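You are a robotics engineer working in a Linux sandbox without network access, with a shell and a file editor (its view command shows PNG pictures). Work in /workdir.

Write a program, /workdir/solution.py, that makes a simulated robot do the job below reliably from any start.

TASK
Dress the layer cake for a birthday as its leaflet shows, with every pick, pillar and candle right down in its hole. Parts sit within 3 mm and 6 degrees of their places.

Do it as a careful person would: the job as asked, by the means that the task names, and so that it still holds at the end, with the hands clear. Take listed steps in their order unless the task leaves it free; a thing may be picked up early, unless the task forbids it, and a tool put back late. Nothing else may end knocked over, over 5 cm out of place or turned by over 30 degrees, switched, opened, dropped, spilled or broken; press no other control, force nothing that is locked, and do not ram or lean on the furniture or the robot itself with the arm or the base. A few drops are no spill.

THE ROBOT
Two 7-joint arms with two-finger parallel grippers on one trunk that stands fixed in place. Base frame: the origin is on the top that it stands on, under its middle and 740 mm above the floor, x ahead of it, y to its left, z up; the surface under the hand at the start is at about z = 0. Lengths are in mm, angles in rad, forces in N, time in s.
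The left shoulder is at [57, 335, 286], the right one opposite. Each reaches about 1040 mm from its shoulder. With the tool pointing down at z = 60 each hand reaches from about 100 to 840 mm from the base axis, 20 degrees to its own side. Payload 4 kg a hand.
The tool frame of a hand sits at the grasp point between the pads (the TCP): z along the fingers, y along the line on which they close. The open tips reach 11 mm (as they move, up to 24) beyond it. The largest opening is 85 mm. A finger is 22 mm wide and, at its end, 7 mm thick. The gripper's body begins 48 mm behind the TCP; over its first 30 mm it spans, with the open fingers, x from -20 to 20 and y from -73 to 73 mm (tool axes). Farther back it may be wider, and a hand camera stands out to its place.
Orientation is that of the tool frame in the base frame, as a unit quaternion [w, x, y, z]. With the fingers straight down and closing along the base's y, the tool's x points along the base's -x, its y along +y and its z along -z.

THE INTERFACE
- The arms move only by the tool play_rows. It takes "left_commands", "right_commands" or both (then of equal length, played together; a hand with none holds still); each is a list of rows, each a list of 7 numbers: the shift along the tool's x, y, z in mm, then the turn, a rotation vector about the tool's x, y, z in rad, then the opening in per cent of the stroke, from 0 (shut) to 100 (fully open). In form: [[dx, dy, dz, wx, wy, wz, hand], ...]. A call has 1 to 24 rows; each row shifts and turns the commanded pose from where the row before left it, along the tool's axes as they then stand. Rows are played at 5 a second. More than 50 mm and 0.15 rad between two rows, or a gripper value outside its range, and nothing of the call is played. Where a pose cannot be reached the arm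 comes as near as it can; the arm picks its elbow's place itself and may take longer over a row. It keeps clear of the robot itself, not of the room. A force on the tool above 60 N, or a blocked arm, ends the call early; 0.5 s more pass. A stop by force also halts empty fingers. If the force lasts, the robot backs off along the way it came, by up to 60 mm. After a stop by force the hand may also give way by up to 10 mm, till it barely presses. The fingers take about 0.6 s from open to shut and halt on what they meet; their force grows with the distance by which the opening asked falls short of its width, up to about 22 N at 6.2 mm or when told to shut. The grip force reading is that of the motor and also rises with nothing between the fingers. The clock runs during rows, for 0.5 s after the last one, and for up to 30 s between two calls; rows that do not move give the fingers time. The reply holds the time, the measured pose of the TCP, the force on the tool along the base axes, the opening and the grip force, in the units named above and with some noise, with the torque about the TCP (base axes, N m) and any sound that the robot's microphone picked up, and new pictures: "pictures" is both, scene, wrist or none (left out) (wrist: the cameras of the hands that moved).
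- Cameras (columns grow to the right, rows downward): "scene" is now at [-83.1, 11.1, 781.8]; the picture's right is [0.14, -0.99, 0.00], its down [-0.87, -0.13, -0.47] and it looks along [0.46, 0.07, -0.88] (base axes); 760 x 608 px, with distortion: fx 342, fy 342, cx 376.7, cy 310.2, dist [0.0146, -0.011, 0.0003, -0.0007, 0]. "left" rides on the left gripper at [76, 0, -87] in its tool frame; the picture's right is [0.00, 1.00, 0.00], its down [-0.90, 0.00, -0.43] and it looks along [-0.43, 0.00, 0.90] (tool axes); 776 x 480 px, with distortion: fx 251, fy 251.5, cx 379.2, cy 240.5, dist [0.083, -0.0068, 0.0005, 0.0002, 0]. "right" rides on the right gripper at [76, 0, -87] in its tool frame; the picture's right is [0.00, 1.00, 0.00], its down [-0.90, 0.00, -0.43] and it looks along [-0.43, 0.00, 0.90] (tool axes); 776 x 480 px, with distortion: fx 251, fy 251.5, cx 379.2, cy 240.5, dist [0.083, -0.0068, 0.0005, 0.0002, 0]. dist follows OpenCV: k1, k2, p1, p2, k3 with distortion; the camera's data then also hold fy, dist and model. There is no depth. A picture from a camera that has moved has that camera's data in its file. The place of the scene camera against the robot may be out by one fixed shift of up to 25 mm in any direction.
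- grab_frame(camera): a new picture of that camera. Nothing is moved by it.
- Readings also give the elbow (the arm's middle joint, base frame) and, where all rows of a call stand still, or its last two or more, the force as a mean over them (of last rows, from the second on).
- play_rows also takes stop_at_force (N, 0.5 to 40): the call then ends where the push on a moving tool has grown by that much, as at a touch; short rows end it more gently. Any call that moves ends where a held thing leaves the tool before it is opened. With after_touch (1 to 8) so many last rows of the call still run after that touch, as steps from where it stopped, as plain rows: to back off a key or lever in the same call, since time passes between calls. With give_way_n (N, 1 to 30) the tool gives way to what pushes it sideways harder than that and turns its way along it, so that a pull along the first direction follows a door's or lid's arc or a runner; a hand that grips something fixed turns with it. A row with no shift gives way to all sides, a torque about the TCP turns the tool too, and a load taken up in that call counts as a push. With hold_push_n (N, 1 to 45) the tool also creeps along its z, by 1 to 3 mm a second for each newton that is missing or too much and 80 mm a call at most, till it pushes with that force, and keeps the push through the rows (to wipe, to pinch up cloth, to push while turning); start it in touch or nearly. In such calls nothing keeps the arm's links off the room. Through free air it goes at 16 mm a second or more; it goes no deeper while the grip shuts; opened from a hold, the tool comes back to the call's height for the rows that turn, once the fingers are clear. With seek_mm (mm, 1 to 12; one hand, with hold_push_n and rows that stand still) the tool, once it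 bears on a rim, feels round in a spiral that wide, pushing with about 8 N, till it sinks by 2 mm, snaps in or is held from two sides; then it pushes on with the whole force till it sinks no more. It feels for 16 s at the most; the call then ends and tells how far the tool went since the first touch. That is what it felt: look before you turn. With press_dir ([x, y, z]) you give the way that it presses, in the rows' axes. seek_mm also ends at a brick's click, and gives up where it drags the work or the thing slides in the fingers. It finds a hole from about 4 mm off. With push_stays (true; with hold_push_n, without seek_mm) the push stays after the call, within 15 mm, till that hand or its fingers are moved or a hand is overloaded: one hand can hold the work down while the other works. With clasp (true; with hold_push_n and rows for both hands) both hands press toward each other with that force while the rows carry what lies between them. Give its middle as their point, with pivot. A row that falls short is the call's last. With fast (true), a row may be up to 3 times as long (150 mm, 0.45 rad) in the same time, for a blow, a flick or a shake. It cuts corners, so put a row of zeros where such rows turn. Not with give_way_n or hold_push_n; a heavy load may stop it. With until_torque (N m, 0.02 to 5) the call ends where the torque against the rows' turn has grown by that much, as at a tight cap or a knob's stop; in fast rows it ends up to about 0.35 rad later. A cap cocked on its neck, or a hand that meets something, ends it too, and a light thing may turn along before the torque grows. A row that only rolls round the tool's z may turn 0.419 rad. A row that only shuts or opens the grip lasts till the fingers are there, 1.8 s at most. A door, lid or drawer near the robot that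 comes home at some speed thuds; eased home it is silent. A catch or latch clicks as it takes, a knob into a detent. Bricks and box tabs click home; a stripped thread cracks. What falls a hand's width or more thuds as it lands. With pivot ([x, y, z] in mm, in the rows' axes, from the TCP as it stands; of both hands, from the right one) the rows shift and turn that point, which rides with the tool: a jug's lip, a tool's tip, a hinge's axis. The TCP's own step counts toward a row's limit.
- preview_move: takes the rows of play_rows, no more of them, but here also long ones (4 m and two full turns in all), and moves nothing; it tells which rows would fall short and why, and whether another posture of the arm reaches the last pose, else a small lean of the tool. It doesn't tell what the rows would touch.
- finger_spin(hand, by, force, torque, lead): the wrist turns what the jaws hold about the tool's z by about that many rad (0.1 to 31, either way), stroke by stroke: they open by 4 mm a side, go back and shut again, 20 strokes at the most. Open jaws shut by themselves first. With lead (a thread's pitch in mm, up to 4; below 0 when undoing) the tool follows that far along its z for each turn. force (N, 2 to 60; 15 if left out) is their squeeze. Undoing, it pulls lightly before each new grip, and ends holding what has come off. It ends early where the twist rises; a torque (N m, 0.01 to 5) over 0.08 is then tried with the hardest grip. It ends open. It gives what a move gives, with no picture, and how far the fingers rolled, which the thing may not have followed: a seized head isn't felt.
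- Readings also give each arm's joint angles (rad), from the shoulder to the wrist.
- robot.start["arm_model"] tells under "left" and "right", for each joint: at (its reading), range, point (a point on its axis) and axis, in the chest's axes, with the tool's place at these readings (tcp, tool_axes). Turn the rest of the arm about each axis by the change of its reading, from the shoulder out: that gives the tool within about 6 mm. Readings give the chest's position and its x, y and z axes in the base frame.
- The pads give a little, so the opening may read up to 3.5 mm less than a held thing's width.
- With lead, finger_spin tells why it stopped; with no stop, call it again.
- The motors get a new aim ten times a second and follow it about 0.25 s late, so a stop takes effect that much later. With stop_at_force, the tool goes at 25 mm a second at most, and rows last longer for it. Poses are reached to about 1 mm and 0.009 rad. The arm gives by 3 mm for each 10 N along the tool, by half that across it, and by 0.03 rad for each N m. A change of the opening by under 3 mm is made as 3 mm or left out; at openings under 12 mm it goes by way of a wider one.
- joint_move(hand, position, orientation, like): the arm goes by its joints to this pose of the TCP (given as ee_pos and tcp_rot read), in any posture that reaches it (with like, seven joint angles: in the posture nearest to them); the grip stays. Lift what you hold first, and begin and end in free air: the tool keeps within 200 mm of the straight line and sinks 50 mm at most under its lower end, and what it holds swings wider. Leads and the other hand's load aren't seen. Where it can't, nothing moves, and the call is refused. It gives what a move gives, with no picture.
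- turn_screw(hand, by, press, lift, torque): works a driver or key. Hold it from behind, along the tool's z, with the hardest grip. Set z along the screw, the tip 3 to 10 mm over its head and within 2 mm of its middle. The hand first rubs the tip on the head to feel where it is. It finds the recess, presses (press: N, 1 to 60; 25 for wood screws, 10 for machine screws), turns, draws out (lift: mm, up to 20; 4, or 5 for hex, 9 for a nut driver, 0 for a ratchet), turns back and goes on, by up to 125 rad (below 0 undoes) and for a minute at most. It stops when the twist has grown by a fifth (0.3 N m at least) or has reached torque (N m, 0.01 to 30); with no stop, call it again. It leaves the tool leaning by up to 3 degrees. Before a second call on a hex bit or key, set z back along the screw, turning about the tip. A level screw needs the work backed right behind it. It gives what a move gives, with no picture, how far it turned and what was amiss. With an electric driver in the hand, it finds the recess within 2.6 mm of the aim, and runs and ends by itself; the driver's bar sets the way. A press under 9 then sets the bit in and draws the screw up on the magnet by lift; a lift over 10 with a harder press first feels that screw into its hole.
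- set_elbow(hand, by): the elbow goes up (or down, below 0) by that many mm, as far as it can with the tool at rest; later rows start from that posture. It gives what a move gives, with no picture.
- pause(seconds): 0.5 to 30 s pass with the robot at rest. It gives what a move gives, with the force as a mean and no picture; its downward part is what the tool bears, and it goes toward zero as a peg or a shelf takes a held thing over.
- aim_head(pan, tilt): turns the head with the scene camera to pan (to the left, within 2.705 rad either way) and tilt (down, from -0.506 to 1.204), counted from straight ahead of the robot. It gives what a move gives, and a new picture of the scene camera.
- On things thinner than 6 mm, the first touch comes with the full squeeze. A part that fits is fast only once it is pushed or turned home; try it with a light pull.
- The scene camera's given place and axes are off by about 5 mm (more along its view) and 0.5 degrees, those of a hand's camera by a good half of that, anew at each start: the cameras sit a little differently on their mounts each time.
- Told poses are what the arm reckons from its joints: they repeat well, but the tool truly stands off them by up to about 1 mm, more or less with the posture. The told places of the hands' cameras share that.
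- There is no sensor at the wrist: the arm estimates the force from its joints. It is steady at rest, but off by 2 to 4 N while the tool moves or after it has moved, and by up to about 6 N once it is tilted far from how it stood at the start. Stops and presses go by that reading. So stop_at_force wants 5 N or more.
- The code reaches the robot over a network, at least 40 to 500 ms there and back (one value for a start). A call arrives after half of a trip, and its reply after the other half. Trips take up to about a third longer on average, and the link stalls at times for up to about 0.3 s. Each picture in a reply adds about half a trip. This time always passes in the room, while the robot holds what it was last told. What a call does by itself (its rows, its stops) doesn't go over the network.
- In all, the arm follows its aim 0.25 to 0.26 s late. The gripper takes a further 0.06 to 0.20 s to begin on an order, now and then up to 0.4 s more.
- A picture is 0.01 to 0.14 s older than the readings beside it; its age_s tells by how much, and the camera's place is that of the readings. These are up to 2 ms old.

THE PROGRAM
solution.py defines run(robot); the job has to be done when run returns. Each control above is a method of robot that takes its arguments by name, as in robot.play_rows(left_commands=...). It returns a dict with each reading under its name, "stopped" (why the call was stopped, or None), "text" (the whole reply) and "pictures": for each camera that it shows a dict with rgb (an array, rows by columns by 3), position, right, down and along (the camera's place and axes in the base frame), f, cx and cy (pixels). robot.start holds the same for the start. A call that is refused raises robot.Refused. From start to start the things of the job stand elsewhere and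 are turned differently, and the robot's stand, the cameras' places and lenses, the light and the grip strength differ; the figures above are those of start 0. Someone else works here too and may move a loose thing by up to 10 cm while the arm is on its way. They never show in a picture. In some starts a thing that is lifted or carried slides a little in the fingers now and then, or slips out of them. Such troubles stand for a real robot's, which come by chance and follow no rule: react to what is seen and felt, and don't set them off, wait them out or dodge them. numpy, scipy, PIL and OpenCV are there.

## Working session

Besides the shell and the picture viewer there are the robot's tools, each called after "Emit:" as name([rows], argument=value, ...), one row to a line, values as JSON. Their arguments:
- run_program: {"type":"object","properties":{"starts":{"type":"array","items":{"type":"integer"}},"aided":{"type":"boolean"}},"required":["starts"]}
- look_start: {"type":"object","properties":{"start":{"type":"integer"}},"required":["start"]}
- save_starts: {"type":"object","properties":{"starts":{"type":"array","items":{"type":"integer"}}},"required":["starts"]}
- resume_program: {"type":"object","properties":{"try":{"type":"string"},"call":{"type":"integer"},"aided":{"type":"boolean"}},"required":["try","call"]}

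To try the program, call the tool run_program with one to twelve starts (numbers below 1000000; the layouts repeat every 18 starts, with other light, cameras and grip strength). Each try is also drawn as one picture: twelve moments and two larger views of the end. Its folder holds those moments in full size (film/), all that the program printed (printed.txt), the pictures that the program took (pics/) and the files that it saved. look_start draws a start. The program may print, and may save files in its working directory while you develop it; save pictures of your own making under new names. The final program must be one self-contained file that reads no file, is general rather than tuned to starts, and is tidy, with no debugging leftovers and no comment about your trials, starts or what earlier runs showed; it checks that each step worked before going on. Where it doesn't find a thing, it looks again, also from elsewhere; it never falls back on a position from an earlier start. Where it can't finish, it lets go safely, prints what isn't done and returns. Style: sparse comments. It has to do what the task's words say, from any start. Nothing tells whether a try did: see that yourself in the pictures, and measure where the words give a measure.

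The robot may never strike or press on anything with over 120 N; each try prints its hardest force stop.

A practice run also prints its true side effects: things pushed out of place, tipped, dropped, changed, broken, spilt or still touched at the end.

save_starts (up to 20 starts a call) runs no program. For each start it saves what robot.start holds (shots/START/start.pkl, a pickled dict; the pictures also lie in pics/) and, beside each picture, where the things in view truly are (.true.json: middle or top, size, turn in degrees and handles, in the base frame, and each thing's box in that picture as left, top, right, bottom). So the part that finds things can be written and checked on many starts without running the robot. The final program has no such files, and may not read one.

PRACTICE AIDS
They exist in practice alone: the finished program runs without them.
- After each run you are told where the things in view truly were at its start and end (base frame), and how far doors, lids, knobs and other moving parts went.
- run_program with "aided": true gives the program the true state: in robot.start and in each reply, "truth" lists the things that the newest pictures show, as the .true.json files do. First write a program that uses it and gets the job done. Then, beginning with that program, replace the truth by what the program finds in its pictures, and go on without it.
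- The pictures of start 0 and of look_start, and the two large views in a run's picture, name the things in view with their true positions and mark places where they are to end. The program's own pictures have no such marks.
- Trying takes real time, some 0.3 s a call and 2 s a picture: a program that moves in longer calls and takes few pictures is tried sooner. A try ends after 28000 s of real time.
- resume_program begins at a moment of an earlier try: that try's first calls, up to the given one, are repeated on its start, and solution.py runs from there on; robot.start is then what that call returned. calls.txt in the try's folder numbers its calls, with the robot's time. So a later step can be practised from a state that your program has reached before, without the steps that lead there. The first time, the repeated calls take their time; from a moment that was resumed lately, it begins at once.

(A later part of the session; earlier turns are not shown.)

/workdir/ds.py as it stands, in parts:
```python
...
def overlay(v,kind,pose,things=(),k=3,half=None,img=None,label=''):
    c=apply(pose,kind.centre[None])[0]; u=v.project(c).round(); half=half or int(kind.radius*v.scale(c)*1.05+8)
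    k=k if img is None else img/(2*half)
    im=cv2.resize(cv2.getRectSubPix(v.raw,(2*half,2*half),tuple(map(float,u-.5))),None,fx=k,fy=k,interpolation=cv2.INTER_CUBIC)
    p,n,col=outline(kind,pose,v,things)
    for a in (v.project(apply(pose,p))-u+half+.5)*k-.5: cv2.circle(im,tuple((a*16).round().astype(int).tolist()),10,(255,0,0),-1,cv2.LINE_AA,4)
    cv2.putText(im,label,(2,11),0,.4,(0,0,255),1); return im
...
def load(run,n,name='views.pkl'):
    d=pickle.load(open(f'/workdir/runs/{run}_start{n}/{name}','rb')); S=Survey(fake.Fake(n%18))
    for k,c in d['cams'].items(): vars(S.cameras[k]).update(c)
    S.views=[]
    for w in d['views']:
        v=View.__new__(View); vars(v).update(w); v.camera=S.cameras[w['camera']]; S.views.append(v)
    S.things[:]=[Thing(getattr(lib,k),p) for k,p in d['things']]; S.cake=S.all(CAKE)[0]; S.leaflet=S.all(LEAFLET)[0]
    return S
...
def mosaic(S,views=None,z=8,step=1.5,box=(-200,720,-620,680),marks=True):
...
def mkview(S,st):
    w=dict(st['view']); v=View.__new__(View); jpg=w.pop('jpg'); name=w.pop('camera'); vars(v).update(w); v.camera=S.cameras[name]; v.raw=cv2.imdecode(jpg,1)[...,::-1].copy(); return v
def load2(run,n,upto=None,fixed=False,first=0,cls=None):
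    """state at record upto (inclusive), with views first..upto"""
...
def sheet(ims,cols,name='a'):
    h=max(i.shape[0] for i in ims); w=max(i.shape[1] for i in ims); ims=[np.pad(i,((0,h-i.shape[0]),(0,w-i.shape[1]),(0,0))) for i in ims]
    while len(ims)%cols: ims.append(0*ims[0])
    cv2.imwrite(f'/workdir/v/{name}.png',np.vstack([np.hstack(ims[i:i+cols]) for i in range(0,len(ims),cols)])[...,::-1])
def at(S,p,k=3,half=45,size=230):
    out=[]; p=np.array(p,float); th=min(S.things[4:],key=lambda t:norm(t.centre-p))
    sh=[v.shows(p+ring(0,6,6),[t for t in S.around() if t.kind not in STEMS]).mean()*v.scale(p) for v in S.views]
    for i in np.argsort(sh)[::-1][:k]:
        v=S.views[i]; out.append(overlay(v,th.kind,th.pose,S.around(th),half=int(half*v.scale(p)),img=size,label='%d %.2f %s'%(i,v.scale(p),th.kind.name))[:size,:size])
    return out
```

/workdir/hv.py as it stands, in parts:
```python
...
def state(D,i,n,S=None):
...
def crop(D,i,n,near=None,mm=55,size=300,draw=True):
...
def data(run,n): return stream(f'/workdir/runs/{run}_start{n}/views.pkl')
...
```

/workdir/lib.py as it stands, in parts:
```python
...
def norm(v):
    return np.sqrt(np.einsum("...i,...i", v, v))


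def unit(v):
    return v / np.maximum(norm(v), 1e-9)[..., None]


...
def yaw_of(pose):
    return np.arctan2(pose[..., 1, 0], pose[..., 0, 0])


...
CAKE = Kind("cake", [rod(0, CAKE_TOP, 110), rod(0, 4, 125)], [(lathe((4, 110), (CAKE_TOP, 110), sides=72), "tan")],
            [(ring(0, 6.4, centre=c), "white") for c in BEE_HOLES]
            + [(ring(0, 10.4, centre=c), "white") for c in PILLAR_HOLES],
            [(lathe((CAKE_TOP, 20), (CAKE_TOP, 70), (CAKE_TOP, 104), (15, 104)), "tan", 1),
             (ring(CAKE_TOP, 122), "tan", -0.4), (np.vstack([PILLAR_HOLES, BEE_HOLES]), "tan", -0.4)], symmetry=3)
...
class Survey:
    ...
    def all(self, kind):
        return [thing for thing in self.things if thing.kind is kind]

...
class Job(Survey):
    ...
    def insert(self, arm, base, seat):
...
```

Emit:
run_program(starts=[12,13,14,15,16,17], aided=true)

```text
start 12: the program ran to its end; ended at 2028 s after 1010 calls; force stops 0; side effects: none; picture: runs/024_start12/film.png
truly, at the start (base frame, mm): layer cake middle [279.0, 88.0, 39.0], turned -135.0 degrees; cake pillar middle [514.0, 292.0, 50.0], turned -135.0 degrees; cake pillar middle [475.0, 253.0, 50.0], turned -135.0 degrees; cake pillar middle [382.0, 197.0, 11.0], turned -107.0 degrees; honeycomb plate middle [643.0, 168.0, 37.0], turned -174.0 degrees; hexagon cake middle [83.0, 145.0, 18.0], turned -116.0 degrees; candle holder middle [-113.0, -78.0, 8.0], turned -129.0 degrees; birthday candle middle [242.0, -154.0, 36.0], turned -165.0 degrees; hexagon cake middle [95.0, -54.0, 18.0], turned -159.0 degrees; candle holder middle [411.0, -18.0, 8.0], turned 17.0 degrees; birthday candle middle [194.0, -167.0, 36.0], turned -165.0 degrees; hexagon cake middle [-110.0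, 57.0, 18.0], turned 113.0 degrees; candle holder middle [204.0, -199.0, 8.0], turned -115.0 degrees; birthday candle middle [146.0, -180.0, 36.0], turned -165.0 degrees; sugar bee middle [483.0, 39.0, 8.0], turned 75.0 degrees; sugar bee middle [289.0, 401.0, 6.0], turned -169.0 degrees
truly, at the end (base frame, mm): layer cake middle [279.0, 88.0, 39.0], turned -135.0 degrees; cake pillar middle [235.0, 76.0, 87.0], turned 143.0 degrees; cake pillar middle [290.0, 133.0, 87.0], turned 162.0 degrees; cake pillar middle [380.0, 176.0, 11.0], turned -130.0 degrees; honeycomb plate middle [643.0, 168.0, 37.0], turned -174.0 degrees; hexagon cake middle [83.0, 145.0, 18.0], turned -116.0 degrees; candle holder middle [-113.0, -78.0, 8.0], turned -129.0 degrees; birthday candle middle [242.0, -154.0, 36.0], turned -165.0 degrees; hexagon cake middle [95.0, -54.0, 18.0], turned -159.0 degrees; candle holder middle [411.0, -18.0, 8.0], turned 17.0 degrees; birthday candle middle [194.0, -167.0, 36.0], turned -165.0 degrees; hexagon cake middle [-110.0, 57.0, 18.0], turned 113.0 degrees; candle holder middle [204.0, -199.0, 8.0], turned -115.0 degrees; birthday candle middle [146.0, -180.0, 36.0], turned -165.0 degrees; sugar bee middle [214.0, 23.0, 75.0], turned 135.0 degrees; sugar bee middle [303.0, 0.0, 75.0], turned -166.0 degrees
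Not done: pillar, plate, hexagon cake, hive, holder, candle (the fingers missed the pillar).

start 13: the program ran to its end; ended at 4974 s after 2604 calls; force stops 0; side effects: none; picture: runs/024_start13/film.png
truly, at the start (base frame, mm): layer cake middle [339.0, -11.0, 39.0], turned -90.0 degrees; cake pillar middle [354.0, 375.0, 11.0], turned 95.0 degrees; cake pillar middle [357.0, 215.0, 50.0], turned -90.0 degrees; cake pillar middle [357.0, 160.0, 50.0], turned -90.0 degrees; honeycomb plate middle [460.0, 215.0, 37.0], turned -90.0 degrees; hexagon cake middle [153.0, -135.0, 18.0], turned -118.0 degrees; candle holder middle [463.0, -305.0, 8.0], turned -98.0 degrees; birthday candle middle [368.0, -178.0, 36.0], turned -91.0 degrees; hexagon cake middle [229.0, -328.0, 18.0], turned -62.0 degrees; candle holder middle [357.0, -432.0, 8.0], turned 148.0 degrees; birthday candle middle [368.0, -228.0, 36.0], turned -91.0 degrees; hexagon cake middle [157.0, -421.0, 18.0], turned -4.0 degrees; candle holder middle [400.0, -184.0, 8.0], turned -150.0 degrees; birthday candle middle [367.0, -278.0, 36.0], turned -91.0 degrees; sugar bee middle [528.0, 321.0, 23.0], turned -5.0 degrees; sugar bee middle [423.0, 368.0, 8.0], turned -160.0 degrees
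truly, at the end (base frame, mm): layer cake middle [339.0, -11.0, 39.0], turned -90.0 degrees; cake pillar middle [315.0, -52.0, 87.0], turned -73.0 degrees; honeycomb plate middle [339.0, -13.0, 157.0], turned -90.0 degrees; hexagon cake middle [359.0, 24.0, 152.0], turned 30.0 degrees; candle holder middle [359.0, 23.0, 169.0], turned 16.0 degrees; birthday candle middle [361.0, -49.0, 203.0], turned -161.0 degrees; hexagon cake middle [297.0, -12.0, 152.0], turned 150.0 degrees; candle holder middle [297.0, -12.0, 169.0], turned -74.0 degrees; birthday candle middle [298.0, -12.0, 203.0], turned -141.0 degrees; hexagon cake middle [360.0, -48.0, 152.0], turned -30.0 degrees; candle holder middle [360.0, -49.0, 169.0], turned -170.0 degrees; birthday candle middle [358.0, 23.0, 203.0], turned -81.0 degrees; sugar bee middle [339.0, 81.0, 75.0], turned 0.0 degrees; sugar bee middle [259.0, 34.0, 75.0], turned -120.0 degrees; sugar bee middle [250.0, 293.0, 38.0], turned -119.0 degrees; sugar bee middle [339.0, -103.0, 75.0], turned 180.0 degrees

start 14: the program ran to its end; ended at 2354 s after 1495 calls; force stops 0; side effects: none; picture: runs/024_start14/film.png
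truly, at the start (base frame, mm): layer cake middle [335.0, -40.0, 39.0], turned -90.0 degrees; cake pillar middle [423.0, 362.0, 11.0], turned 161.0 degrees; cake pillar middle [354.0, 219.0, 50.0], turned -88.0 degrees; cake pillar middle [337.0, 117.0, 11.0], turned -80.0 degrees; honeycomb plate middle [475.0, 207.0, 37.0], turned -89.0 degrees; hexagon cake middle [142.0, -183.0, 18.0], turned 116.0 degrees; candle holder middle [435.0, -301.0, 8.0], turned -10.0 degrees; birthday candle middle [375.0, -246.0, 36.0], turned -93.0 degrees; hexagon cake middle [256.0, -319.0, 18.0], turned -90.0 degrees; candle holder middle [416.0, -406.0, 8.0], turned 5.0 degrees; birthday candle middle [373.0, -296.0, 36.0], turned -93.0 degrees; hexagon cake middle [266.0, -420.0, 18.0], turned -93.0 degrees; candle holder middle [165.0, -301.0, 8.0], turned 132.0 degrees; birthday candle middle [370.0, -346.0, 36.0], turned -93.0 degrees; sugar bee middle [344.0, 357.0, 8.0], turned 70.0 degrees; sugar bee middle [178.0, -11.0, 6.0], turned -169.0 degrees
truly, at the end (base frame, mm): layer cake middle [335.0, -40.0, 39.0], turned -90.0 degrees; cake pillar middle [313.0, -79.0, 87.0], turned 46.0 degrees; honeycomb plate middle [336.0, -40.0, 157.0], turned -90.0 degrees; hexagon cake middle [296.0, -40.0, 152.0], turned -30.0 degrees; candle holder middle [357.0, -5.0, 169.0], turned 167.0 degrees; birthday candle middle [296.0, -40.0, 203.0], turned -65.0 degrees; hexagon cake middle [357.0, -5.0, 152.0], turned -31.0 degrees; candle holder middle [357.0, -76.0, 169.0], turned 101.0 degrees; birthday candle middle [357.0, -5.0, 203.0], turned -45.0 degrees; hexagon cake middle [357.0, -76.0, 152.0], turned -90.0 degrees; candle holder middle [296.0, -40.0, 169.0], turned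 -150.0 degrees; birthday candle middle [357.0, -76.0, 203.0], turned -10.0 degrees; sugar bee middle [256.0, 6.0, 75.0], turned 60.0 degrees; sugar bee middle [415.0, -86.0, 75.0], turned 60.0 degrees; sugar bee middle [415.0, 6.0, 75.0], turned 119.0 degrees; sugar bee middle [256.0, -86.0, 75.0], turned 120.0 degrees

start 15: the program ran to its end; ended at 5805 s after 2844 calls; force stops 0; side effects: none; picture: runs/024_start15/film.png
truly, at the start (base frame, mm): layer cake middle [335.0, 110.0, 39.0], turned -90.0 degrees; cake pillar middle [286.0, 423.0, 11.0], turned -156.0 degrees; cake pillar middle [269.0, 341.0, 50.0], turned -82.0 degrees; cake pillar middle [474.0, 289.0, 11.0], turned -7.0 degrees; honeycomb plate middle [557.0, 436.0, 37.0], turned 88.0 degrees; hexagon cake middle [226.0, -76.0, 18.0], turned -72.0 degrees; candle holder middle [499.0, -181.0, 8.0], turned -89.0 degrees; birthday candle middle [369.0, -61.0, 36.0], turned -95.0 degrees; hexagon cake middle [217.0, -176.0, 18.0], turned -157.0 degrees; candle holder middle [396.0, -49.0, 8.0], turned 158.0 degrees; birthday candle middle [365.0, -111.0, 36.0], turned -95.0 degrees; hexagon cake middle [285.0, -270.0, 18.0], turned -58.0 degrees; candle holder middle [399.0, -253.0, 8.0], turned -48.0 degrees; birthday candle middle [361.0, -161.0, 36.0], turned -95.0 degrees; sugar bee middle [423.0, 302.0, 8.0], turned 90.0 degrees; sugar bee middle [464.0, 138.0, 8.0], turned 171.0 degrees
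truly, at the end (base frame, mm): layer cake middle [335.0, 110.0, 39.0], turned -90.0 degrees; honeycomb plate middle [336.0, 109.0, 157.0], turned 30.0 degrees; hexagon cake middle [295.0, 109.0, 152.0], turned -91.0 degrees; candle holder middle [357.0, 72.0, 169.0], turned -71.0 degrees; birthday candle middle [357.0, 72.0, 203.0], turned -58.0 degrees; hexagon cake middle [357.0, 72.0, 152.0], turned 30.0 degrees; candle holder middle [356.0, 143.0, 169.0], turned -36.0 degrees; birthday candle middle [296.0, 108.0, 203.0], turned -70.0 degrees; hexagon cake middle [357.0, 143.0, 152.0], turned 30.0 degrees; candle holder middle [296.0, 108.0, 169.0], turned 68.0 degrees; birthday candle middle [357.0, 143.0, 203.0], turned -121.0 degrees; sugar bee middle [335.0, 18.0, 75.0], turned 0.0 degrees; sugar bee middle [149.0, 404.0, 38.0], turned -135.0 degrees; sugar bee middle [256.0, 156.0, 75.0], turned 60.0 degrees; sugar bee middle [415.0, 64.0, 75.0], turned 60.0 degrees; sugar bee middle [414.0, 156.0, 75.0], turned 120.0 degrees

start 16: the program ran to its end; ended at 2742 s after 2013 calls; force stops 0; side effects: none; picture: runs/024_start16/film.png
truly, at the start (base frame, mm): layer cake middle [336.0, 65.0, 39.0], turned -88.0 degrees; cake pillar middle [285.0, 469.0, 11.0], turned -113.0 degrees; cake pillar middle [357.0, 315.0, 50.0], turned -90.0 degrees; cake pillar middle [357.0, 260.0, 50.0], turned -90.0 degrees; honeycomb plate middle [583.0, 359.0, 37.0], turned 55.0 degrees; hexagon cake middle [179.0, -121.0, 18.0], turned 97.0 degrees; candle holder middle [375.0, -308.0, 8.0], turned -92.0 degrees; birthday candle middle [392.0, -122.0, 36.0], turned -92.0 degrees; hexagon cake middle [148.0, -210.0, 18.0], turned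 63.0 degrees; candle holder middle [468.0, -235.0, 8.0], turned 121.0 degrees; birthday candle middle [390.0, -172.0, 36.0], turned -92.0 degrees; hexagon cake middle [238.0, -294.0, 18.0], turned -99.0 degrees; candle holder middle [289.0, -93.0, 8.0], turned -136.0 degrees; birthday candle middle [389.0, -222.0, 36.0], turned -92.0 degrees; sugar bee middle [162.0, 212.0, 8.0], turned -62.0 degrees; sugar bee middle [254.0, 429.0, 8.0], turned 136.0 degrees
truly, at the end (base frame, mm): layer cake middle [336.0, 65.0, 39.0], turned -88.0 degrees; cake pillar middle [350.0, -570.0, -1.0], turned 140.0 degrees; cake pillar middle [341.0, -434.0, 43.0], turned 129.0 degrees; cake pillar middle [469.0, 215.0, 43.0], turned -23.0 degrees; honeycomb plate middle [583.0, 359.0, 37.0], turned 55.0 degrees; hexagon cake middle [179.0, -121.0, 18.0], turned 97.0 degrees; candle holder middle [375.0, -308.0, 8.0], turned -92.0 degrees; birthday candle middle [392.0, -122.0, 36.0], turned -92.0 degrees; hexagon cake middle [148.0, -210.0, 18.0], turned 63.0 degrees; candle holder middle [468.0, -235.0, 8.0], turned 121.0 degrees; birthday candle middle [390.0, -172.0, 36.0], turned -92.0 degrees; hexagon cake middle [238.0, -294.0, 18.0], turned -99.0 degrees; candle holder middle [289.0, -93.0, 8.0], turned -136.0 degrees; birthday candle middle [389.0, -222.0, 36.0], turned -92.0 degrees; sugar bee middle [340.0, -28.0, 75.0], turned -178.0 degrees; sugar bee middle [259.0, 16.0, 75.0], turned 121.0 degrees
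Not done: pillar, plate, hexagon cake, hive, holder, candle (no pillar is to be seen).

start 17: the program ran to its end; ended at 1916 s after 1272 calls; force stops 0; side effects: none; picture: runs/024_start17/film.png
truly, at the start (base frame, mm): layer cake middle [335.0, 10.0, 39.0], turned -90.0 degrees; cake pillar middle [388.0, 357.0, 11.0], turned 94.0 degrees; cake pillar middle [445.0, 355.0, 11.0], turned 147.0 degrees; cake pillar middle [414.0, 189.0, 11.0], turned -14.0 degrees; honeycomb plate middle [557.0, 321.0, 37.0], turned -159.0 degrees; hexagon cake middle [196.0, -161.0, 18.0], turned -97.0 degrees; candle holder middle [178.0, -252.0, 8.0], turned 48.0 degrees; birthday candle middle [411.0, -209.0, 36.0], turned -100.0 degrees; hexagon cake middle [269.0, -252.0, 18.0], turned -95.0 degrees; candle holder middle [167.0, -64.0, 8.0], turned 101.0 degrees; birthday candle middle [402.0, -258.0, 36.0], turned -100.0 degrees; hexagon cake middle [84.0, -237.0, 18.0], turned 87.0 degrees; candle holder middle [470.0, -324.0, 8.0], turned -155.0 degrees; birthday candle middle [393.0, -308.0, 36.0], turned -100.0 degrees; sugar bee middle [154.0, 188.0, 8.0], turned -131.0 degrees; sugar bee middle [310.0, 401.0, 8.0], turned -153.0 degrees
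truly, at the end (base frame, mm): layer cake middle [335.0, 10.0, 39.0], turned -90.0 degrees; honeycomb plate middle [334.0, 10.0, 157.0], turned 150.0 degrees; hexagon cake middle [354.0, 46.0, 152.0], turned -30.0 degrees; candle holder middle [355.0, 46.0, 169.0], turned 70.0 degrees; birthday candle middle [355.0, -25.0, 203.0], turned -109.0 degrees; hexagon cake middle [293.0, 10.0, 152.0], turned 90.0 degrees; candle holder middle [293.0, 10.0, 169.0], turned -44.0 degrees; birthday candle middle [355.0, 47.0, 203.0], turned -180.0 degrees; hexagon cake middle [355.0, -25.0, 152.0], turned -150.0 degrees; candle holder middle [355.0, -26.0, 169.0], turned 153.0 degrees; birthday candle middle [293.0, 10.0, 203.0], turned -107.0 degrees; sugar bee middle [256.0, 57.0, 75.0], turned -120.0 degrees; sugar bee middle [255.0, -36.0, 75.0], turned -60.0 degrees; sugar bee middle [415.0, -36.0, 75.0], turned 60.0 degrees; sugar bee middle [335.0, -81.0, 75.0], turned 180.0 degrees; sugar bee middle [335.0, 102.0, 75.0], turned 0.0 degrees
```

```bash
cd /workdir; for n in 12 13 14 15 16 17; do echo "--- $n"; grep -h "!!\|GAVE\|GONE\|SOUND" runs/024_start$n/log.txt | cut -c14-110 | sed 's/at \[.*//' | sort | uniq -c | sort -rn | head -14; done
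```

```text
--- 12
     11 !!  the bee can't be got at
      8 !!  the fingers missed the pillar
      4 !!  the pillar is not where it was
      3 !!  the right arm did not get there: stopped in row 4 (right hand): the force on the tool changed
      3 !!  the pillar lies otherwise than it seemed
      2 !!  the bee can't be gripped where it is
      1 GAVE UP the bee can't be got at
      1 !!  the right arm did not get there: stopped in row 19 (right hand): the force on the tool change
      1 !!  the pillar can't be gripped where it is
      1  GAVE UP the fingers missed the pillar
      1  !!  the fingers missed the pillar
--- 13
     14  !!  no bee is to be seen
      2 !!  the bee can't be gripped where it is
      2 !!  no bee is to be seen
      1  GAVE UP no bee is to be seen
--- 14
      3 !!  the bee can't be gripped where it is
      2 !!  the hexagon cake does not sit in its place
      1 !!  the fingers missed the bee
--- 15
     16  !!  no bee is to be seen
      2 !!  there is no place to look from
      2 !!  the right arm finds no way
      2 !!  the bee has to be gripped anew
      1 8 !!  the candle is not where it was
      1 1 !!  the holder can't be gripped where it is
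      1 0 !!  the candle is not where it was
      1 !!  the bee can't be gripped where it is
      1  GAVE UP no bee is to be seen
      1  !!  the hexagon cake does not sit in its place
--- 16
      7  !!  the pillar does not go into its place
      3 !!  the pillar does not go into its place
      3  !!  the pillar has to be gripped anew
      1 !!  the pillar is not where it was
      1 !!  the pillar has to be gripped anew
      1 !!  the bee can't be gripped where it is
      1  GAVE UP no pillar is to be seen
      1  !!  no pillar is to be seen
--- 17
```

```bash
cd /workdir && grep -n "==\|plan\|!!\|closed\|push\|GONE\|SOUND\|STOP" runs/024_start12/log.txt | sed -n '/== cake pillar\|== pillar/,$p' | cut -c1-190 | head -70
```

```text
465:1056 577 159 == pillar at [-219.2  401.1   10.9] yaw 115 tilt 91
470:1164 585 161   plan right hand over w 12 gap 15.0 [-0.3  0.3 -0.9] [-14.3   0.   23. ] [ 0.9 -0.  -0.4]
477:1177 593 163   closed 0.0 [ 0.  -0.  -0.4] [-0.9 -0.1  1.4] at [-253.6  369.5   10.9] yaw 139 tilt 91
478:1178 594 163 !!  the fingers missed the pillar
480:1188 599 164 == pillar at [474.1 249.8  50. ] yaw 0 tilt 0 TRUE [0.9 3.2 0. ] yaw -135.0 tilt 0
487:1197 604 166   plan left place w 22 gap 15.0 [-0.  0. -1.] [ 0.   0.  94.3] [-0.  0. -1.]
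496:1210 613 168   closed 19.2 [-0.3 -0.2 -0.1] [-1.3  0.9 -0.6] at [475.4 252.7  50. ] yaw -11 tilt 0 TRUE [-0.4  0.3  1. ] yaw -135.0 tilt 0
509:1257 659 174 == pillar at [515.  293.1  50. ] yaw 10 tilt 0 TRUE [-1.  -1.1  0. ] yaw -135.0 tilt 0
512:1268 663 175   plan left place w 22 gap 15.0 [ 0. -0. -1.] [ 0.   0.  94.3] [-0. -0. -1.]
519:1278 670 177   closed 18.4 [-0.1 -0.1 -0. ] [-0.8  0.7  0.3] at [513.8 291.7  49.9] yaw 3 tilt 0 TRUE [0.2 0.3 0.1] yaw -139.0 tilt 0
532:1326 714 183 == pillar at [-253.6  369.5   10.9] yaw 139 tilt 91
537:1347 720 185   plan left hand over w 12 gap 15.0 [ 0.1 -0.1 -1. ] [16.9  0.  14.9] [-1.  -0.   0.2]
544:1359 728 187   closed 0.0 [ 0.4 -0.2  0.3] [ 0.6  1.3 -0.4] at [-252.6  369.3   10.9] yaw 139 tilt 91
545:1360 729 187 !!  the fingers missed the pillar
547:1366 733 188 == pillar at [-252.6  369.3   10.9] yaw 139 tilt 91
552:1389 743 190   plan right hand over w 12 gap 15.0 [-0.3  0.3 -0.9] [-16.    0.   23.7] [ 0.9  0.  -0.4]
557:1395 747 192 !!  the pillar lies otherwise than it seemed
559:1403 750 193 == pillar at [-260.7  345.7   10.9] yaw -137 tilt 91
564:1420 757 195   push left [-0.1 -0.7 -0.7] [  8.8 -32.8   0. ]
568:1436 764 196 !!  the pillar can't be gripped where it is
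577:1449 772 201 == pillar at [-203.6  208.9   10.9] yaw 22 tilt 91
582:1468 777 203   plan right hand over w 12 gap 15.0 [-0.1 -0.1 -1. ] [-17.    0.   19.3] [ 1.   0.  -0.1]
587:1474 781 205 !!  the pillar lies otherwise than it seemed
589:1488 786 206 == pillar at [-265.7  213.9   10.9] yaw 42 tilt 91
594:1512 794 208 !!  the pillar is not where it was
607:1547 808 213 == pillar at [-124.8  315.9   10.9] yaw -148 tilt 91
612:1579 821 215   plan right hand over w 12 gap 15.0 [-0.  0. -1.] [-17.1   0.   14.1] [1. 0. 0.]
619:1592 830 217   closed 0.0 [ 0.  -0.1  0.6] [-1.1  0.   1.2] at [-150.8  303.    10.9] yaw -124 tilt 91
620:1594 831 217 !!  the fingers missed the pillar
622:1609 836 218 == pillar at [-150.8  303.    10.9] yaw -124 tilt 91
627:1651 845 220   plan right hand over w 12 gap 15.0 [-0.  0. -1.] [-18.9  -0.   14. ] [1. 0. 0.]
634:1663 852 222   closed 0.0 [-0.4 -0.2  0.1] [-0.8  0.8  1.3] at [-157.3  300.6   10.9] yaw -124 tilt 91
635:1664 853 222 !!  the fingers missed the pillar
637:1670 857 223 == pillar at [-157.3  300.6   10.9] yaw -124 tilt 91
642:1685 862 225 !!  the pillar is not where it was
650:1706 870 228 == pillar at [-190.3  254.    10.9] yaw -144 tilt 91
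655:1729 878 230   plan right hand over w 12 gap 15.0 [-0.  0. -1.] [-17.1   0.   17.1] [1. 0. 0.]
662:1743 887 232   closed 0.0 [ 0.1  0.1 -0.5] [-1.5  1.7  0.5] at [-194.3  251.7   10.9] yaw -143 tilt 91
663:1744 888 232 !!  the fingers missed the pillar
665:1748 891 233 == pillar at [-194.3  251.7   10.9] yaw -143 tilt 91
670:1765 896 235 !!  the pillar is not where it was
680:1784 904 238 == pillar at [-202.9  362.2   10.9] yaw 131 tilt 91
685:1825 914 240   plan left hand over w 12 gap 15.0 [ 0.2 -0.2 -1. ] [-16.4  -0.   12.7] [1.  0.  0.3]
690:1832 918 242 !!  the pillar lies otherwise than it seemed
692:1834 920 243 == pillar at [-195.1  353.3   10.9] yaw 42 tilt 91
697:1862 928 245   plan right hand over w 12 gap 15.0 [ 0.   0.2 -1. ] [-17.    0.   19.3] [ 1.   0.  -0.1]
704:1878 940 247   closed 0.0 [-0.3  0.   0.5] [-1.4 -1.1  1.2] at [-191.6  353.3   10.9] yaw 41 tilt 91
705:1880 941 247 !!  the fingers missed the pillar
707:1881 943 248 == pillar at [-191.6  353.3   10.9] yaw 41 tilt 91
710:1889 945 249 !!  the pillar is not where it was
719:1898 951 252 == pillar at [-149.5  296.3   10.9] yaw -56 tilt 91
724:1915 957 254   plan right hand over w 12 gap 15.0 [-0.1 -0.  -1. ] [-17.    0.   19.3] [ 1.  -0.  -0.1]
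731:1928 965 256   closed 0.0 [ 0.  -0.1 -0. ] [-1.3  0.2  1.1] at [-201.3  315.3   10.9] yaw -179 tilt 91
732:1929 966 256 !!  the fingers missed the pillar
734:1931 968 257 == pillar at [-201.3  315.3   10.9] yaw -179 tilt 91
739:1963 975 259   plan right hand over w 12 gap 15.0 [-0.1 -0.  -1. ] [-18.8   0.   19.5] [ 1.  -0.  -0.1]
746:1976 984 261   closed 0.0 [-0.4  0.1  0.4] [-1.5  0.8  1.1] at [-202.2  314.9   10.9] yaw -178 tilt 91
747:1978 985 261 !!  the fingers missed the pillar
749:1979 987 262 == pillar at [-202.2  314.9   10.9] yaw -178 tilt 91
754:1998 993 264   plan right hand over w 12 gap 15.0 [ 0.1  0.1 -1. ] [-17.   -0.   19.3] [ 1.  -0.  -0.1]
761:2013 1003 266   closed 0.0 [-0.3 -0.4  0.3] [-0.7  0.7  2.2] at [-199.9  296.    10.9] yaw 47 tilt 91
762:2014 1004 266 !!  the fingers missed the pillar
```

```bash
cd /workdir && grep -n "table\|SURVEYED\|cand\|explore" runs/024_start12/log.txt | head -50 | cut -c1-150; python - <<'E'
from ds import *
S=load2('024',12,upto=163,first=3)
S.views=[v for v in S.views if v.camera.name=='scene'][-1:]+S.views[12:40:2]+S.views[-5:]
a=mosaic(S,step=1.6,box=(-450,760,-600,700))
v=S.views[-1]
b=cv2.resize(v.raw,None,fx=.8,fy=.8); c=cv2.resize(S.views[0].raw,None,fx=.8,fy=.8)[:372]
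b=np.pad(b,((0,0),(0,0),(0,0))); w=min(b.shape[1],c.shape[1])
sheet([a,np.vstack([b[:,:w],c[:,:w]])],2)
E
```

```text
2:  59  32  15   table [-248. -462.    0.] [-527.3 -549.1    0. ]
3:  59  32  15   cand rack 0.54 [439. 287.  21.] 1.0
4:  59  32  15   cand hexagon cake 0.7 [ 83. 144.  18.] 1.0
5:  59  32  15   cand hexagon cake 0.65 [ 94. -55.  18.] 1.0
6:  59  32  15   cand hexagon cake 0.52 [-111.   56.   18.] 1.0
7:  59  32  15   cand rack 0.49 [ 187. -145.   14.] 1.0
8:  59  32  15   cand hexagon cake 0.24 [ 178. -132.   18.] 1.0
9:  59  32  15   cand bee 0.67 [482.  39.   8.] 0.0
10:  59  32  15   cand bee 0.49 [362. 225.   6.] 0.19
11:  59  32  15   cand pillar 0.56 [474. 250.  50.] 1.0
12:  59  32  15   cand pillar 0.49 [513. 288.  50.] 1.0
13:  59  32  15   cand candle 0.71 [ 242. -155.   35.] 1.0
14:  59  32  15   cand candle 0.66 [ 194. -169.   35.] 1.0
15:  59  32  15   cand candle 0.62 [ 145. -182.   35.] 1.0
16:  59  32  15   explore [-215.  192.    7.] ['plate', 'hive', 'bee', 'pillar', 'holder']
18:  76  37  17   cand pillar 0.54 [-148.  334.   11.] -0.02
19:  76  37  17   cand pillar 0.5 [-222.  370.   11.] -0.02
20:  76  37  17   cand pillar 0.5 [-202.  353.   11.] -0.02
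21:  76  37  17   cand pillar 0.46 [-222.  203.   11.] -0.02
22:  76  37  17   cand pillar 0.46 [-220.  305.   11.] -0.02
23:  76  37  17   cand holder 0.32 [-147.  290.    8.] -0.0
24:  76  37  17   cand holder 0.3 [-177.  339.    8.] 0.0
25:  76  37  17   cand holder 0.29 [-220.  313.    8.] 0.0
26:  76  37  17   cand holder 0.28 [-207.  213.    8.] -0.0
27:  76  37  17   cand holder 0.27 [-210.  203.    8.] 0.0
28:  76  37  17   cand holder 0.27 [-217.  359.    8.] -0.0
29:  76  37  17   cand holder 0.27 [-225.  345.    8.] 0.0
30:  76  37  17   cand holder 0.25 [-192.  291.    8.] 0.0
31:  76  37  17   cand holder 0.23 [-222.  283.    8.] -0.0
32:  76  37  17   explore [-143.  297.    7.] ['plate', 'hive', 'bee', 'holder']
35:  86  40  19   cand holder 0.33 [-197.  284.    8.] 0.0
36:  86  40  19   cand holder 0.31 [-86. 328.   8.] 0.0
37:  86  40  19   cand holder 0.31 [-128.  284.    8.] -0.0
38:  86  40  19   cand holder 0.3 [-182.  232.    8.] -0.0
39:  86  40  19   cand holder 0.29 [-193.  336.    8.] -0.0
40:  86  40  19   cand holder 0.29 [-211.  312.    8.] 0.0
41:  86  40  19   cand holder 0.27 [-220.  313.    8.] 0.0
42:  86  40  19   cand holder 0.26 [-168.  395.    8.] -0.0
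43:  86  40  19   cand holder 0.25 [-205.  363.    8.] 0.0
44:  86  40  19   cand holder 0.24 [-220.  290.    8.] -0.0
45:  86  40  19   explore [-173.  390.    7.] ['plate', 'hive', 'bee', 'holder']
48: 100  44  21   cand holder 0.35 [-193.  242.    8.] -0.0
49: 100  44  21   cand holder 0.31 [-73. 355.   8.] 0.0
50: 100  44  21   cand holder 0.3 [-133.  289.    8.] -0.0
51: 100  44  21   cand holder 0.3 [-102.  338.    8.] -0.0
52: 100  44  21   cand holder 0.29 [-211.  312.    8.] 0.0
53: 100  44  21   cand holder 0.29 [-177.  340.    8.] 0.0
54: 100  44  21   cand holder 0.29 [-199.  295.    8.] 0.0
55: 100  44  21   cand holder 0.27 [-86. 395.   8.] 0.0
56: 100  44  21   cand holder 0.27 [-208.  304.    8.] 0.0
```

View /workdir/v/a.png

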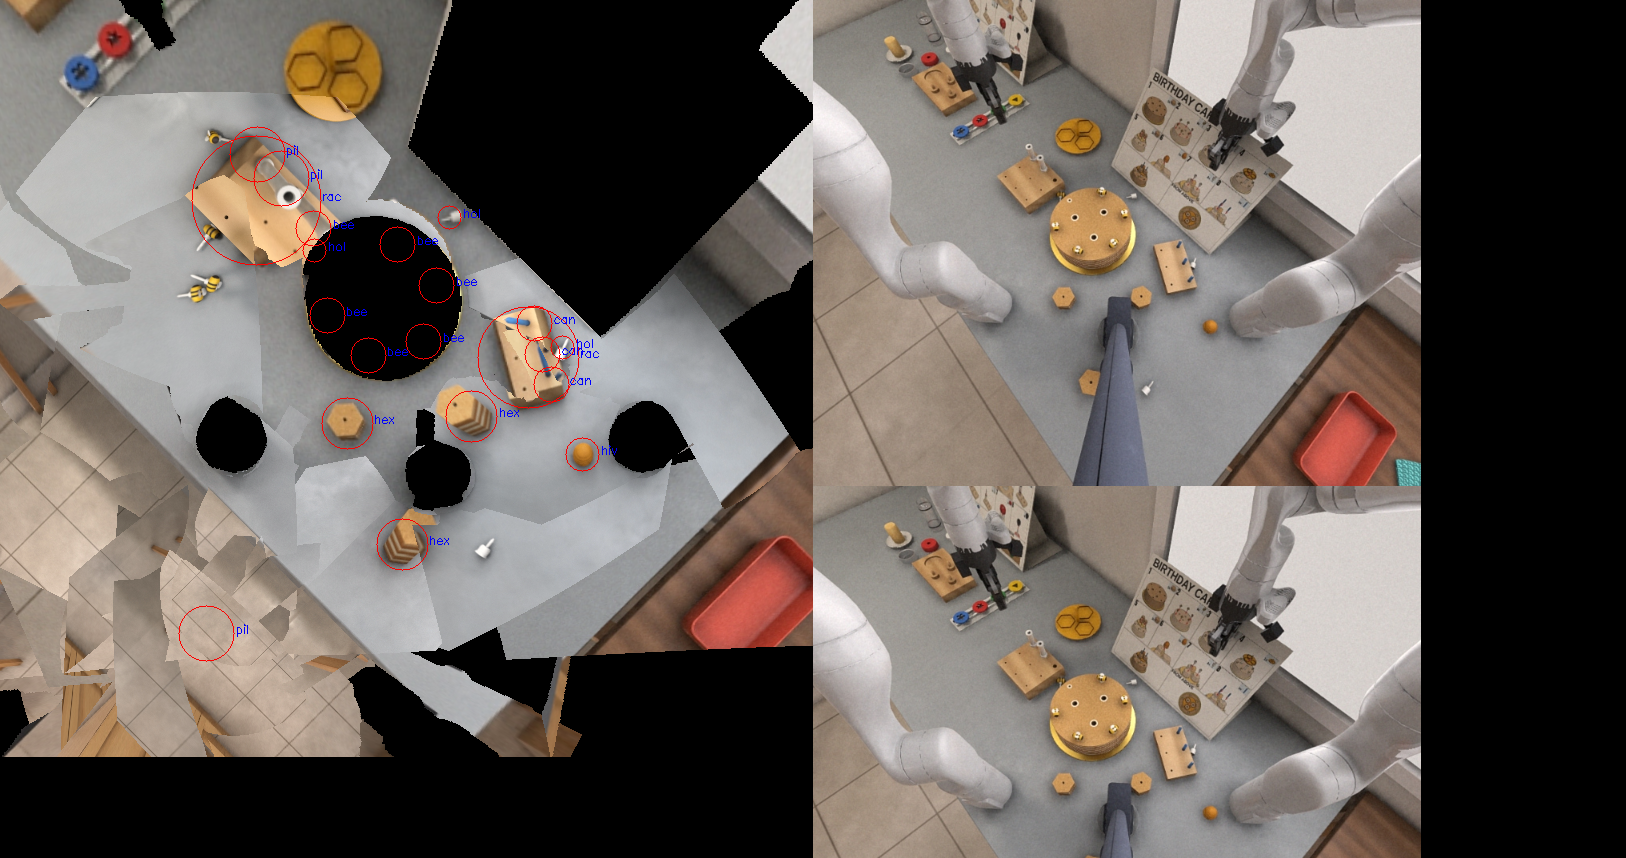

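```bash
cd /workdir && cat > t/at.py <<'E'
"""python t/at.py RUN N x,y,z [count] [mm] [first last] -> best views of a place"""
import sys; sys.path.insert(0,'/workdir')
from hv import *
def best(run,n,p,count=5,mm=60,lo=0,hi=None,D=None):
    D=D or data(run,n); p=np.array(p,float); sc=[]; S=state(D,0,n)
    for i in range(lo,hi or len(D)):
        w=D[i]['view']; told=w['told']; loc=(p-told[:3,3])@told[:3,:3]
        if loc[2]>30 and abs(loc[0]/loc[2])<1.2 and abs(loc[1]/loc[2])<.8: sc.append((w['focal'][0]/norm(loc),i,unit(told[:3,3]-p)))
    sc.sort(key=lambda x:-x[0]); got=[]
    for s,i,d in sc:
        if len(got)<count and all(norm(d-e)>.25 for _,e in got): got.append((i,d))
    return [crop(D,i,n,p,mm,draw=False) for i,_ in sorted(got,key=lambda x:x[0])]
if __name__=='__main__':
    a=sys.argv; sheet(best(a[1],int(a[2]),eval(a[3]),*map(int,a[4:])),5)
E
python - <<'E'
import sys; sys.path.insert(0,'t')
from at import *
sheet(best('024',13,(250,293,38),5)+best('024',15,(149,404,38),5),5)
E
python - <<'E'
import json
for n in (13,15):
    for t in json.load(open(f'/workdir/shots/{n}/pics/000_scene.true.json'))['things']:
        if 'bee' in t['name'] or 'rack' in t['name']: print(n,t)
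E
```

```text
13 {'name': 'sugar bee', 'centre': [528.0, 321.0, 23.0], 'size': [28.0, 16.0, 47.0], 'yaw': -5.0, 'tilt': 180, 'foot_top_z': [0.0, 47.0], 'box': [188, 263, 199, 277]}
13 {'name': 'sugar bee', 'centre': [423.0, 368.0, 8.0], 'size': [28.0, 16.0, 47.0], 'yaw': -160.0, 'tilt': 90, 'foot_top_z': [0.0, 16.0], 'box': [163, 303, 186, 315]}
15 {'name': 'sugar bee', 'centre': [423.0, 302.0, 8.0], 'size': [28.0, 16.0, 47.0], 'yaw': 90.0, 'tilt': 90, 'foot_top_z': [0.0, 16.0], 'box': [328, 265, 337, 280]}
15 {'name': 'sugar bee', 'centre': [464.0, 138.0, 8.0], 'size': [28.0, 16.0, 47.0], 'yaw': 171.0, 'tilt': 90, 'foot_top_z': [0.0, 16.0]}
```

View /workdir/v/a.png

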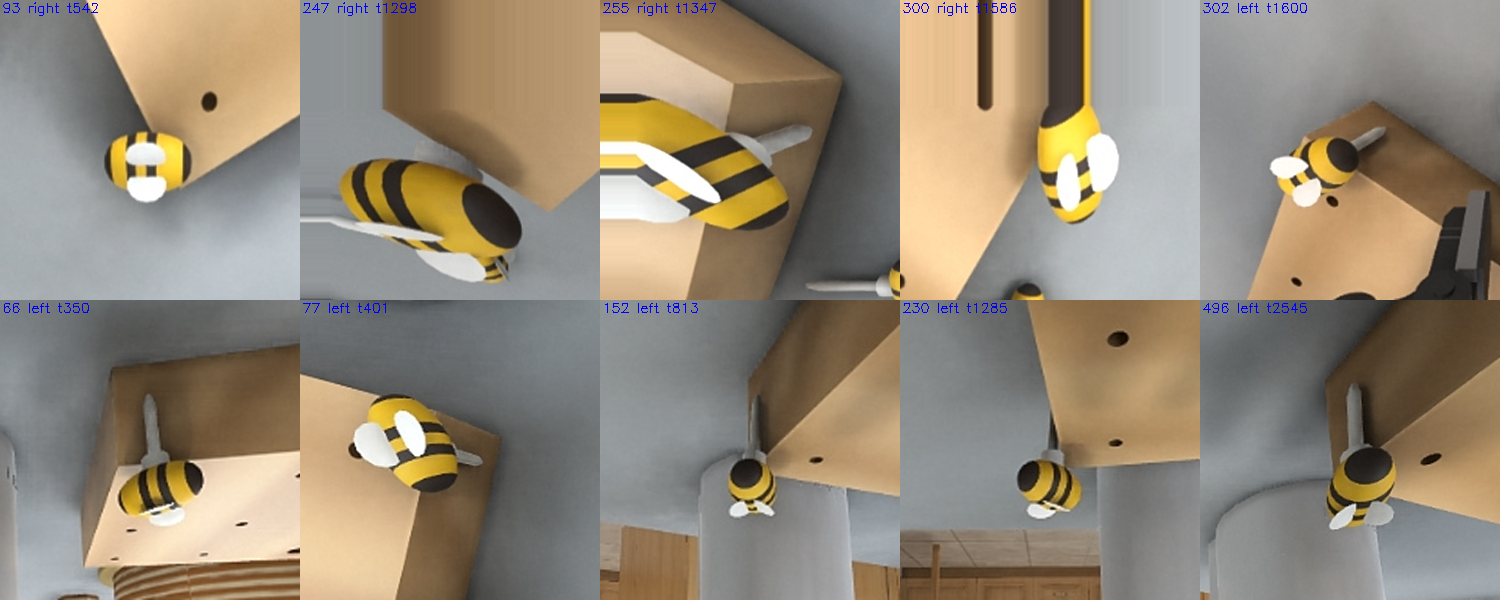

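```bash
cd /workdir && sed -n '/== pillar/,$p' runs/024_start16/log.txt | grep -v "cake 0\|refit\|side off\|settle" | cut -c1-250 | head -48
```

```text
 884 537 140 == pillar at [285.6 467.6  10.9] yaw -23 tilt 91 TRUE [-0.6  1.4  0.1] yaw -113.0 tilt 91
 892 539 140   plan left hand over w 12 gap 15.0 [-0.4  0.1 -0.9] [-14.    0.   11.3] [0.9 0.  0.4]
 905 549 142   closed 12.0 [-0.4  0.1  0.7] [1.3 0.7 2.8] at [284.9 468.   10.9] yaw -23 tilt 91 TRUE [-0.9 -0.   0.1] yaw -113.0 tilt 91
 936 557 144   grip pillar match 0.68 (0.70) n 232 d [ 0.2 -0.4 -0.1] [ 0.7 -0.9 -0.2] w 12.0
 938 559 146   grip pillar match 0.67 (0.68) n 246 d [-0.  -0.4  0.1] [ 0.5  0.1 -0.2] w 12.0
 942 562 146   taken 18.9 [ 0.7 -1.4  2.6] [-0.8  2.6 -3.4] at [ 323.4 -203.   208.2] yaw 14 tilt 92 TRUE [ 0.6 -0.   0.8] yaw 7.0 tilt 92
 967 572 149   grip pillar match 0.58 (0.59) n 271 d [-0.1  0.8 -0.6] [ 0.1 -0.7  0.2] w 18.9
 970 573 149   tip at [357.3 105.2 126.6] yaw -163 tilt 0 TRUE [-1.3 -0.2 -0.6] yaw -74.0 tilt 0
 977 582 149    felt 32.8 [-1.3 -1.2 -0.2 -0.1 -0.5 -0.5 -0.2  1.7] [-0.1 -0.9  5. ] [ 0.7  0.1 -1.6] None
 980 585 151   grip pillar match 0.59 (0.60) n 258 d [-0.1  0.7 -0.8] [-0.3 -0.5  1.1] w 18.5
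 988 593 151   tip at [357.5 105.3 126.7] yaw -164 tilt 0 TRUE [-0.5 -0.3 -0.7] yaw -68.0 tilt 0
 994 601 151    felt 33.6 [-0.8 -1.  -1.  -0.1 -0.1 -0.1  1. ] [-0.4 -0.7  2.7] [ 0.7 -0.5 -1.3] None
 997 604 153   grip pillar match 0.57 (0.58) n 262 d [-0.4  1.3 -0.2] [-0.1 -0.2 -3.5] w 18.5
1000 606 153   tip at [359.1 105.3 126.6] yaw -161 tilt 0 TRUE [-1.1  0.7 -0.6] yaw -68.0 tilt 0
1011 619 153    felt 28.4 [-1.3 -1.4 -1.2 -0.8 -0.9 -1.  -0.8 -0.5  1.2  1.4  1.6  0.7] [-0.9 -0.8  6.6] [ 0.7  0.4 -0.9] None
1015 622 155   grip pillar match 0.53 (0.49) n 262 d [-0.7  1.1 -4.2] [-0.5 -0.9  0. ] w 18.1
1019 624 157   grip pillar match 0.55 (0.56) n 260 d [0.1 1.  0.1] [-0.3 -0.1 -2. ] w 18.1
1027 632 157   tip at [357.3 106.6 125.9] yaw -159 tilt 0 TRUE [-0.3  0.4 -0.9] yaw -67.0 tilt 0
1032 639 157    felt 34.4 [-0.9 -1.3 -1.3 -0.6 -0.5  0.1] [-0.5 -0.1  8.3] [ 0.6 -0.1 -0.7] None
1035 642 159   grip pillar match 0.56 (0.58) n 260 d [-0.3  1.   0. ] [-0.5 -0.1  1.5] w 18.1
1043 650 159   tip at [356.5 105.  125.9] yaw -160 tilt 0 TRUE [-0.5  0.   0.1] yaw -67.0 tilt 0
1050 659 159    felt 32.8 [-1.5 -1.6 -1.5 -0.8 -1.4 -1.3 -0.8  0.8] [-0.9 -0.1  2.2] [ 1.2  0.3 -0.9] None
1053 662 161   grip pillar match 0.58 (0.59) n 255 d [-0.2  1.4 -0.4] [-0.6 -0.2 -0.4] w 18.1
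1057 664 161   tip at [357.6 103.6 126.4] yaw -160 tilt 0 TRUE [-0.6  0.4 -0.4] yaw -67.0 tilt 1
1063 672 161    felt 33.6 [-0.9 -0.8 -0.2 -0.2 -0.9 -1.1 -1.2] [-0.7 -0.6  3.1] [ 1.9 -0.4 -1.1] None
1064 673 161 !!  the pillar does not go into its place
1085 684 165   grip pillar match 0.55 (0.56) n 258 d [ 0.2  1.2 -0.3] [-0.4 -0.3 -1.4] w 18.1
1093 692 165   tip at [357.  104.7 127.4] yaw -162 tilt 0 TRUE [-1.   0.3 -0.4] yaw -70.0 tilt 0
1101 702 165    felt 32.0 [-0.3 -0.5 -0.2 -0.2 -0.5 -0.4 -0.8  2.1  2. ] [0.5 1.6 3.7] [ 0.6  0.3 -1.2] None
1104 705 167   grip pillar match 0.52 (0.53) n 251 d [-1.2  1.1 -0.8] [-0.7 -0.8  0. ] w 18.1
1112 713 167   tip at [357.8 105.1 127.2] yaw -162 tilt 0 TRUE [0.2 0.9 0.8] yaw -69.0 tilt 1
1122 725 167    felt 30.4 [-1.3 -1.3 -0.6 -0.6 -0.5 -0.5 -0.7 -0.7 -0.6  1.2  2.3] [ 0.  -0.5  5.2] [-0.1 -0.9 -2.9] None
1125 728 169   grip pillar match 0.53 (0.54) n 247 d [ 0.6  1.1 -1.7] [-0.4 -0.6 -1.4] w 18.1
1128 730 171   grip pillar match 0.54 (0.55) n 249 d [ 0.   1.4 -0.1] [-0.6 -0.  -1.6] w 18.1
1136 738 171   tip at [359.1 104.9 126.1] yaw -159 tilt 0 TRUE [-1.1  1.1 -1.1] yaw -69.0 tilt 1
1142 746 171    felt 33.6 [-1.  -0.8 -1.3 -1.3 -1.3 -0.6 -0.4] [-0.4 -0.6  2.3] [-0.3  0.5  1. ] None
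1145 749 173   grip pillar match 0.53 (0.54) n 246 d [-0.2  1.3 -0.4] [-0.7 -0.2  0.2] w 18.1
1153 757 173   tip at [357.8 105.6 126.3] yaw -159 tilt 0 TRUE [-0.8  0.4 -1.3] yaw -69.0 tilt 1
1160 765 173    felt 33.6 [-0.8 -0.6 -0.2 -0.2 -0.5  0.1  2.4] [-0.9  0.7  2.6] [-0.6 -0.5  0.1] None
1163 768 175   grip pillar match 0.55 (0.56) n 249 d [-0.1  1.4  0. ] [-0.8 -0.4  0.7] w 18.1
1171 776 175   tip at [356.6 104.5 126.3] yaw -160 tilt 0 TRUE [-0.6  0.5 -0.3] yaw -69.0 tilt 1
1182 790 175    felt 26.4 [-1.1 -1.5 -1.3 -0.9 -1.  -0.8  0.  -0.3  1.7  1.5  1.8  1.8  0.3] [-0.6 -1.2  5.3] [ 0.7 -0.6 -2.1] None
1186 793 177   grip pillar match 0.47 (0.36) n 253 d [-1.2  1.3 -5.5] [-1.3 -2.3 -2. ] w 17.6
1189 795 179   grip pillar match 0.52 (0.53) n 250 d [ 0.2  1.4 -0.1] [-1.1  0.1  0.8] w 17.6
1199 803 179   tip at [357.1 103.9 126.1] yaw -159 tilt 0 TRUE [-1.1  0.1 -0.1] yaw -69.0 tilt 1
1204 810 179    felt 34.4 [-1.  -1.  -1.9 -1.7 -1.2 -1.2] [ 0.9 -0.7  3.2] [ 0.8 -1.3 -1.4] None
1205 811 179 !!  the pillar does not go into its place
1225 822 183   grip pillar match 0.63 (0.64) n 211 d [-0.4  0.7  1.2] [-0.5  0.2 -0.3] w 17.6
```

```bash
cd /workdir && grep -n "MOVED" runs/024_start*/log.txt | head; python - <<'E'
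from hv import *
D=data('024',16)
for i in range(3,20):
    c=[p for k,p,pl in D[i]['things'] if k=='CAKE']
    print(i,D[i]['view']['camera'],c and (c[0][:3,3].round(1),np.degrees(yaw_of(c[0])).round(1)))
ims=[]
for i in (4,5,9,10,149):
    S=state(D,i,16); v=mkview(S,D[i]); c=S.cake
    ims.append(overlay(v,CAKE,c.pose,[],img=300,label=str(i))[:300,:300])
sheet(ims,5)
E
```

```text
3 scene []
4 left (array([330.8,  62.5,   0. ]), np.float64(2.3))
5 left (array([336.9,  60.8,  -0. ]), np.float64(2.3))
6 left (array([336.9,  60.8,  -0. ]), np.float64(2.3))
7 left (array([336.9,  60.8,  -0. ]), np.float64(2.3))
8 left (array([336.9,  60.8,  -0. ]), np.float64(2.3))
9 right (array([334.8,  63.7,   0. ]), np.float64(2.2))
10 right (array([333. ,  57.7,   0. ]), np.float64(62.2))
11 right (array([333. ,  57.7,   0. ]), np.float64(62.2))
12 right (array([333. ,  57.7,   0. ]), np.float64(62.2))
13 right (array([333. ,  57.7,   0. ]), np.float64(62.2))
14 scene (array([336. ,  64.3,   0. ]), np.float64(61.7))
15 left (array([336. ,  64.3,   0. ]), np.float64(61.7))
16 scene (array([336. ,  64.3,   0. ]), np.float64(61.7))
17 right (array([336. ,  64.3,   0. ]), np.float64(61.7))
18 scene (array([336. ,  64.3,   0. ]), np.float64(61.7))
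19 right (array([336. ,  64.3,   0. ]), np.float64(61.7))
```

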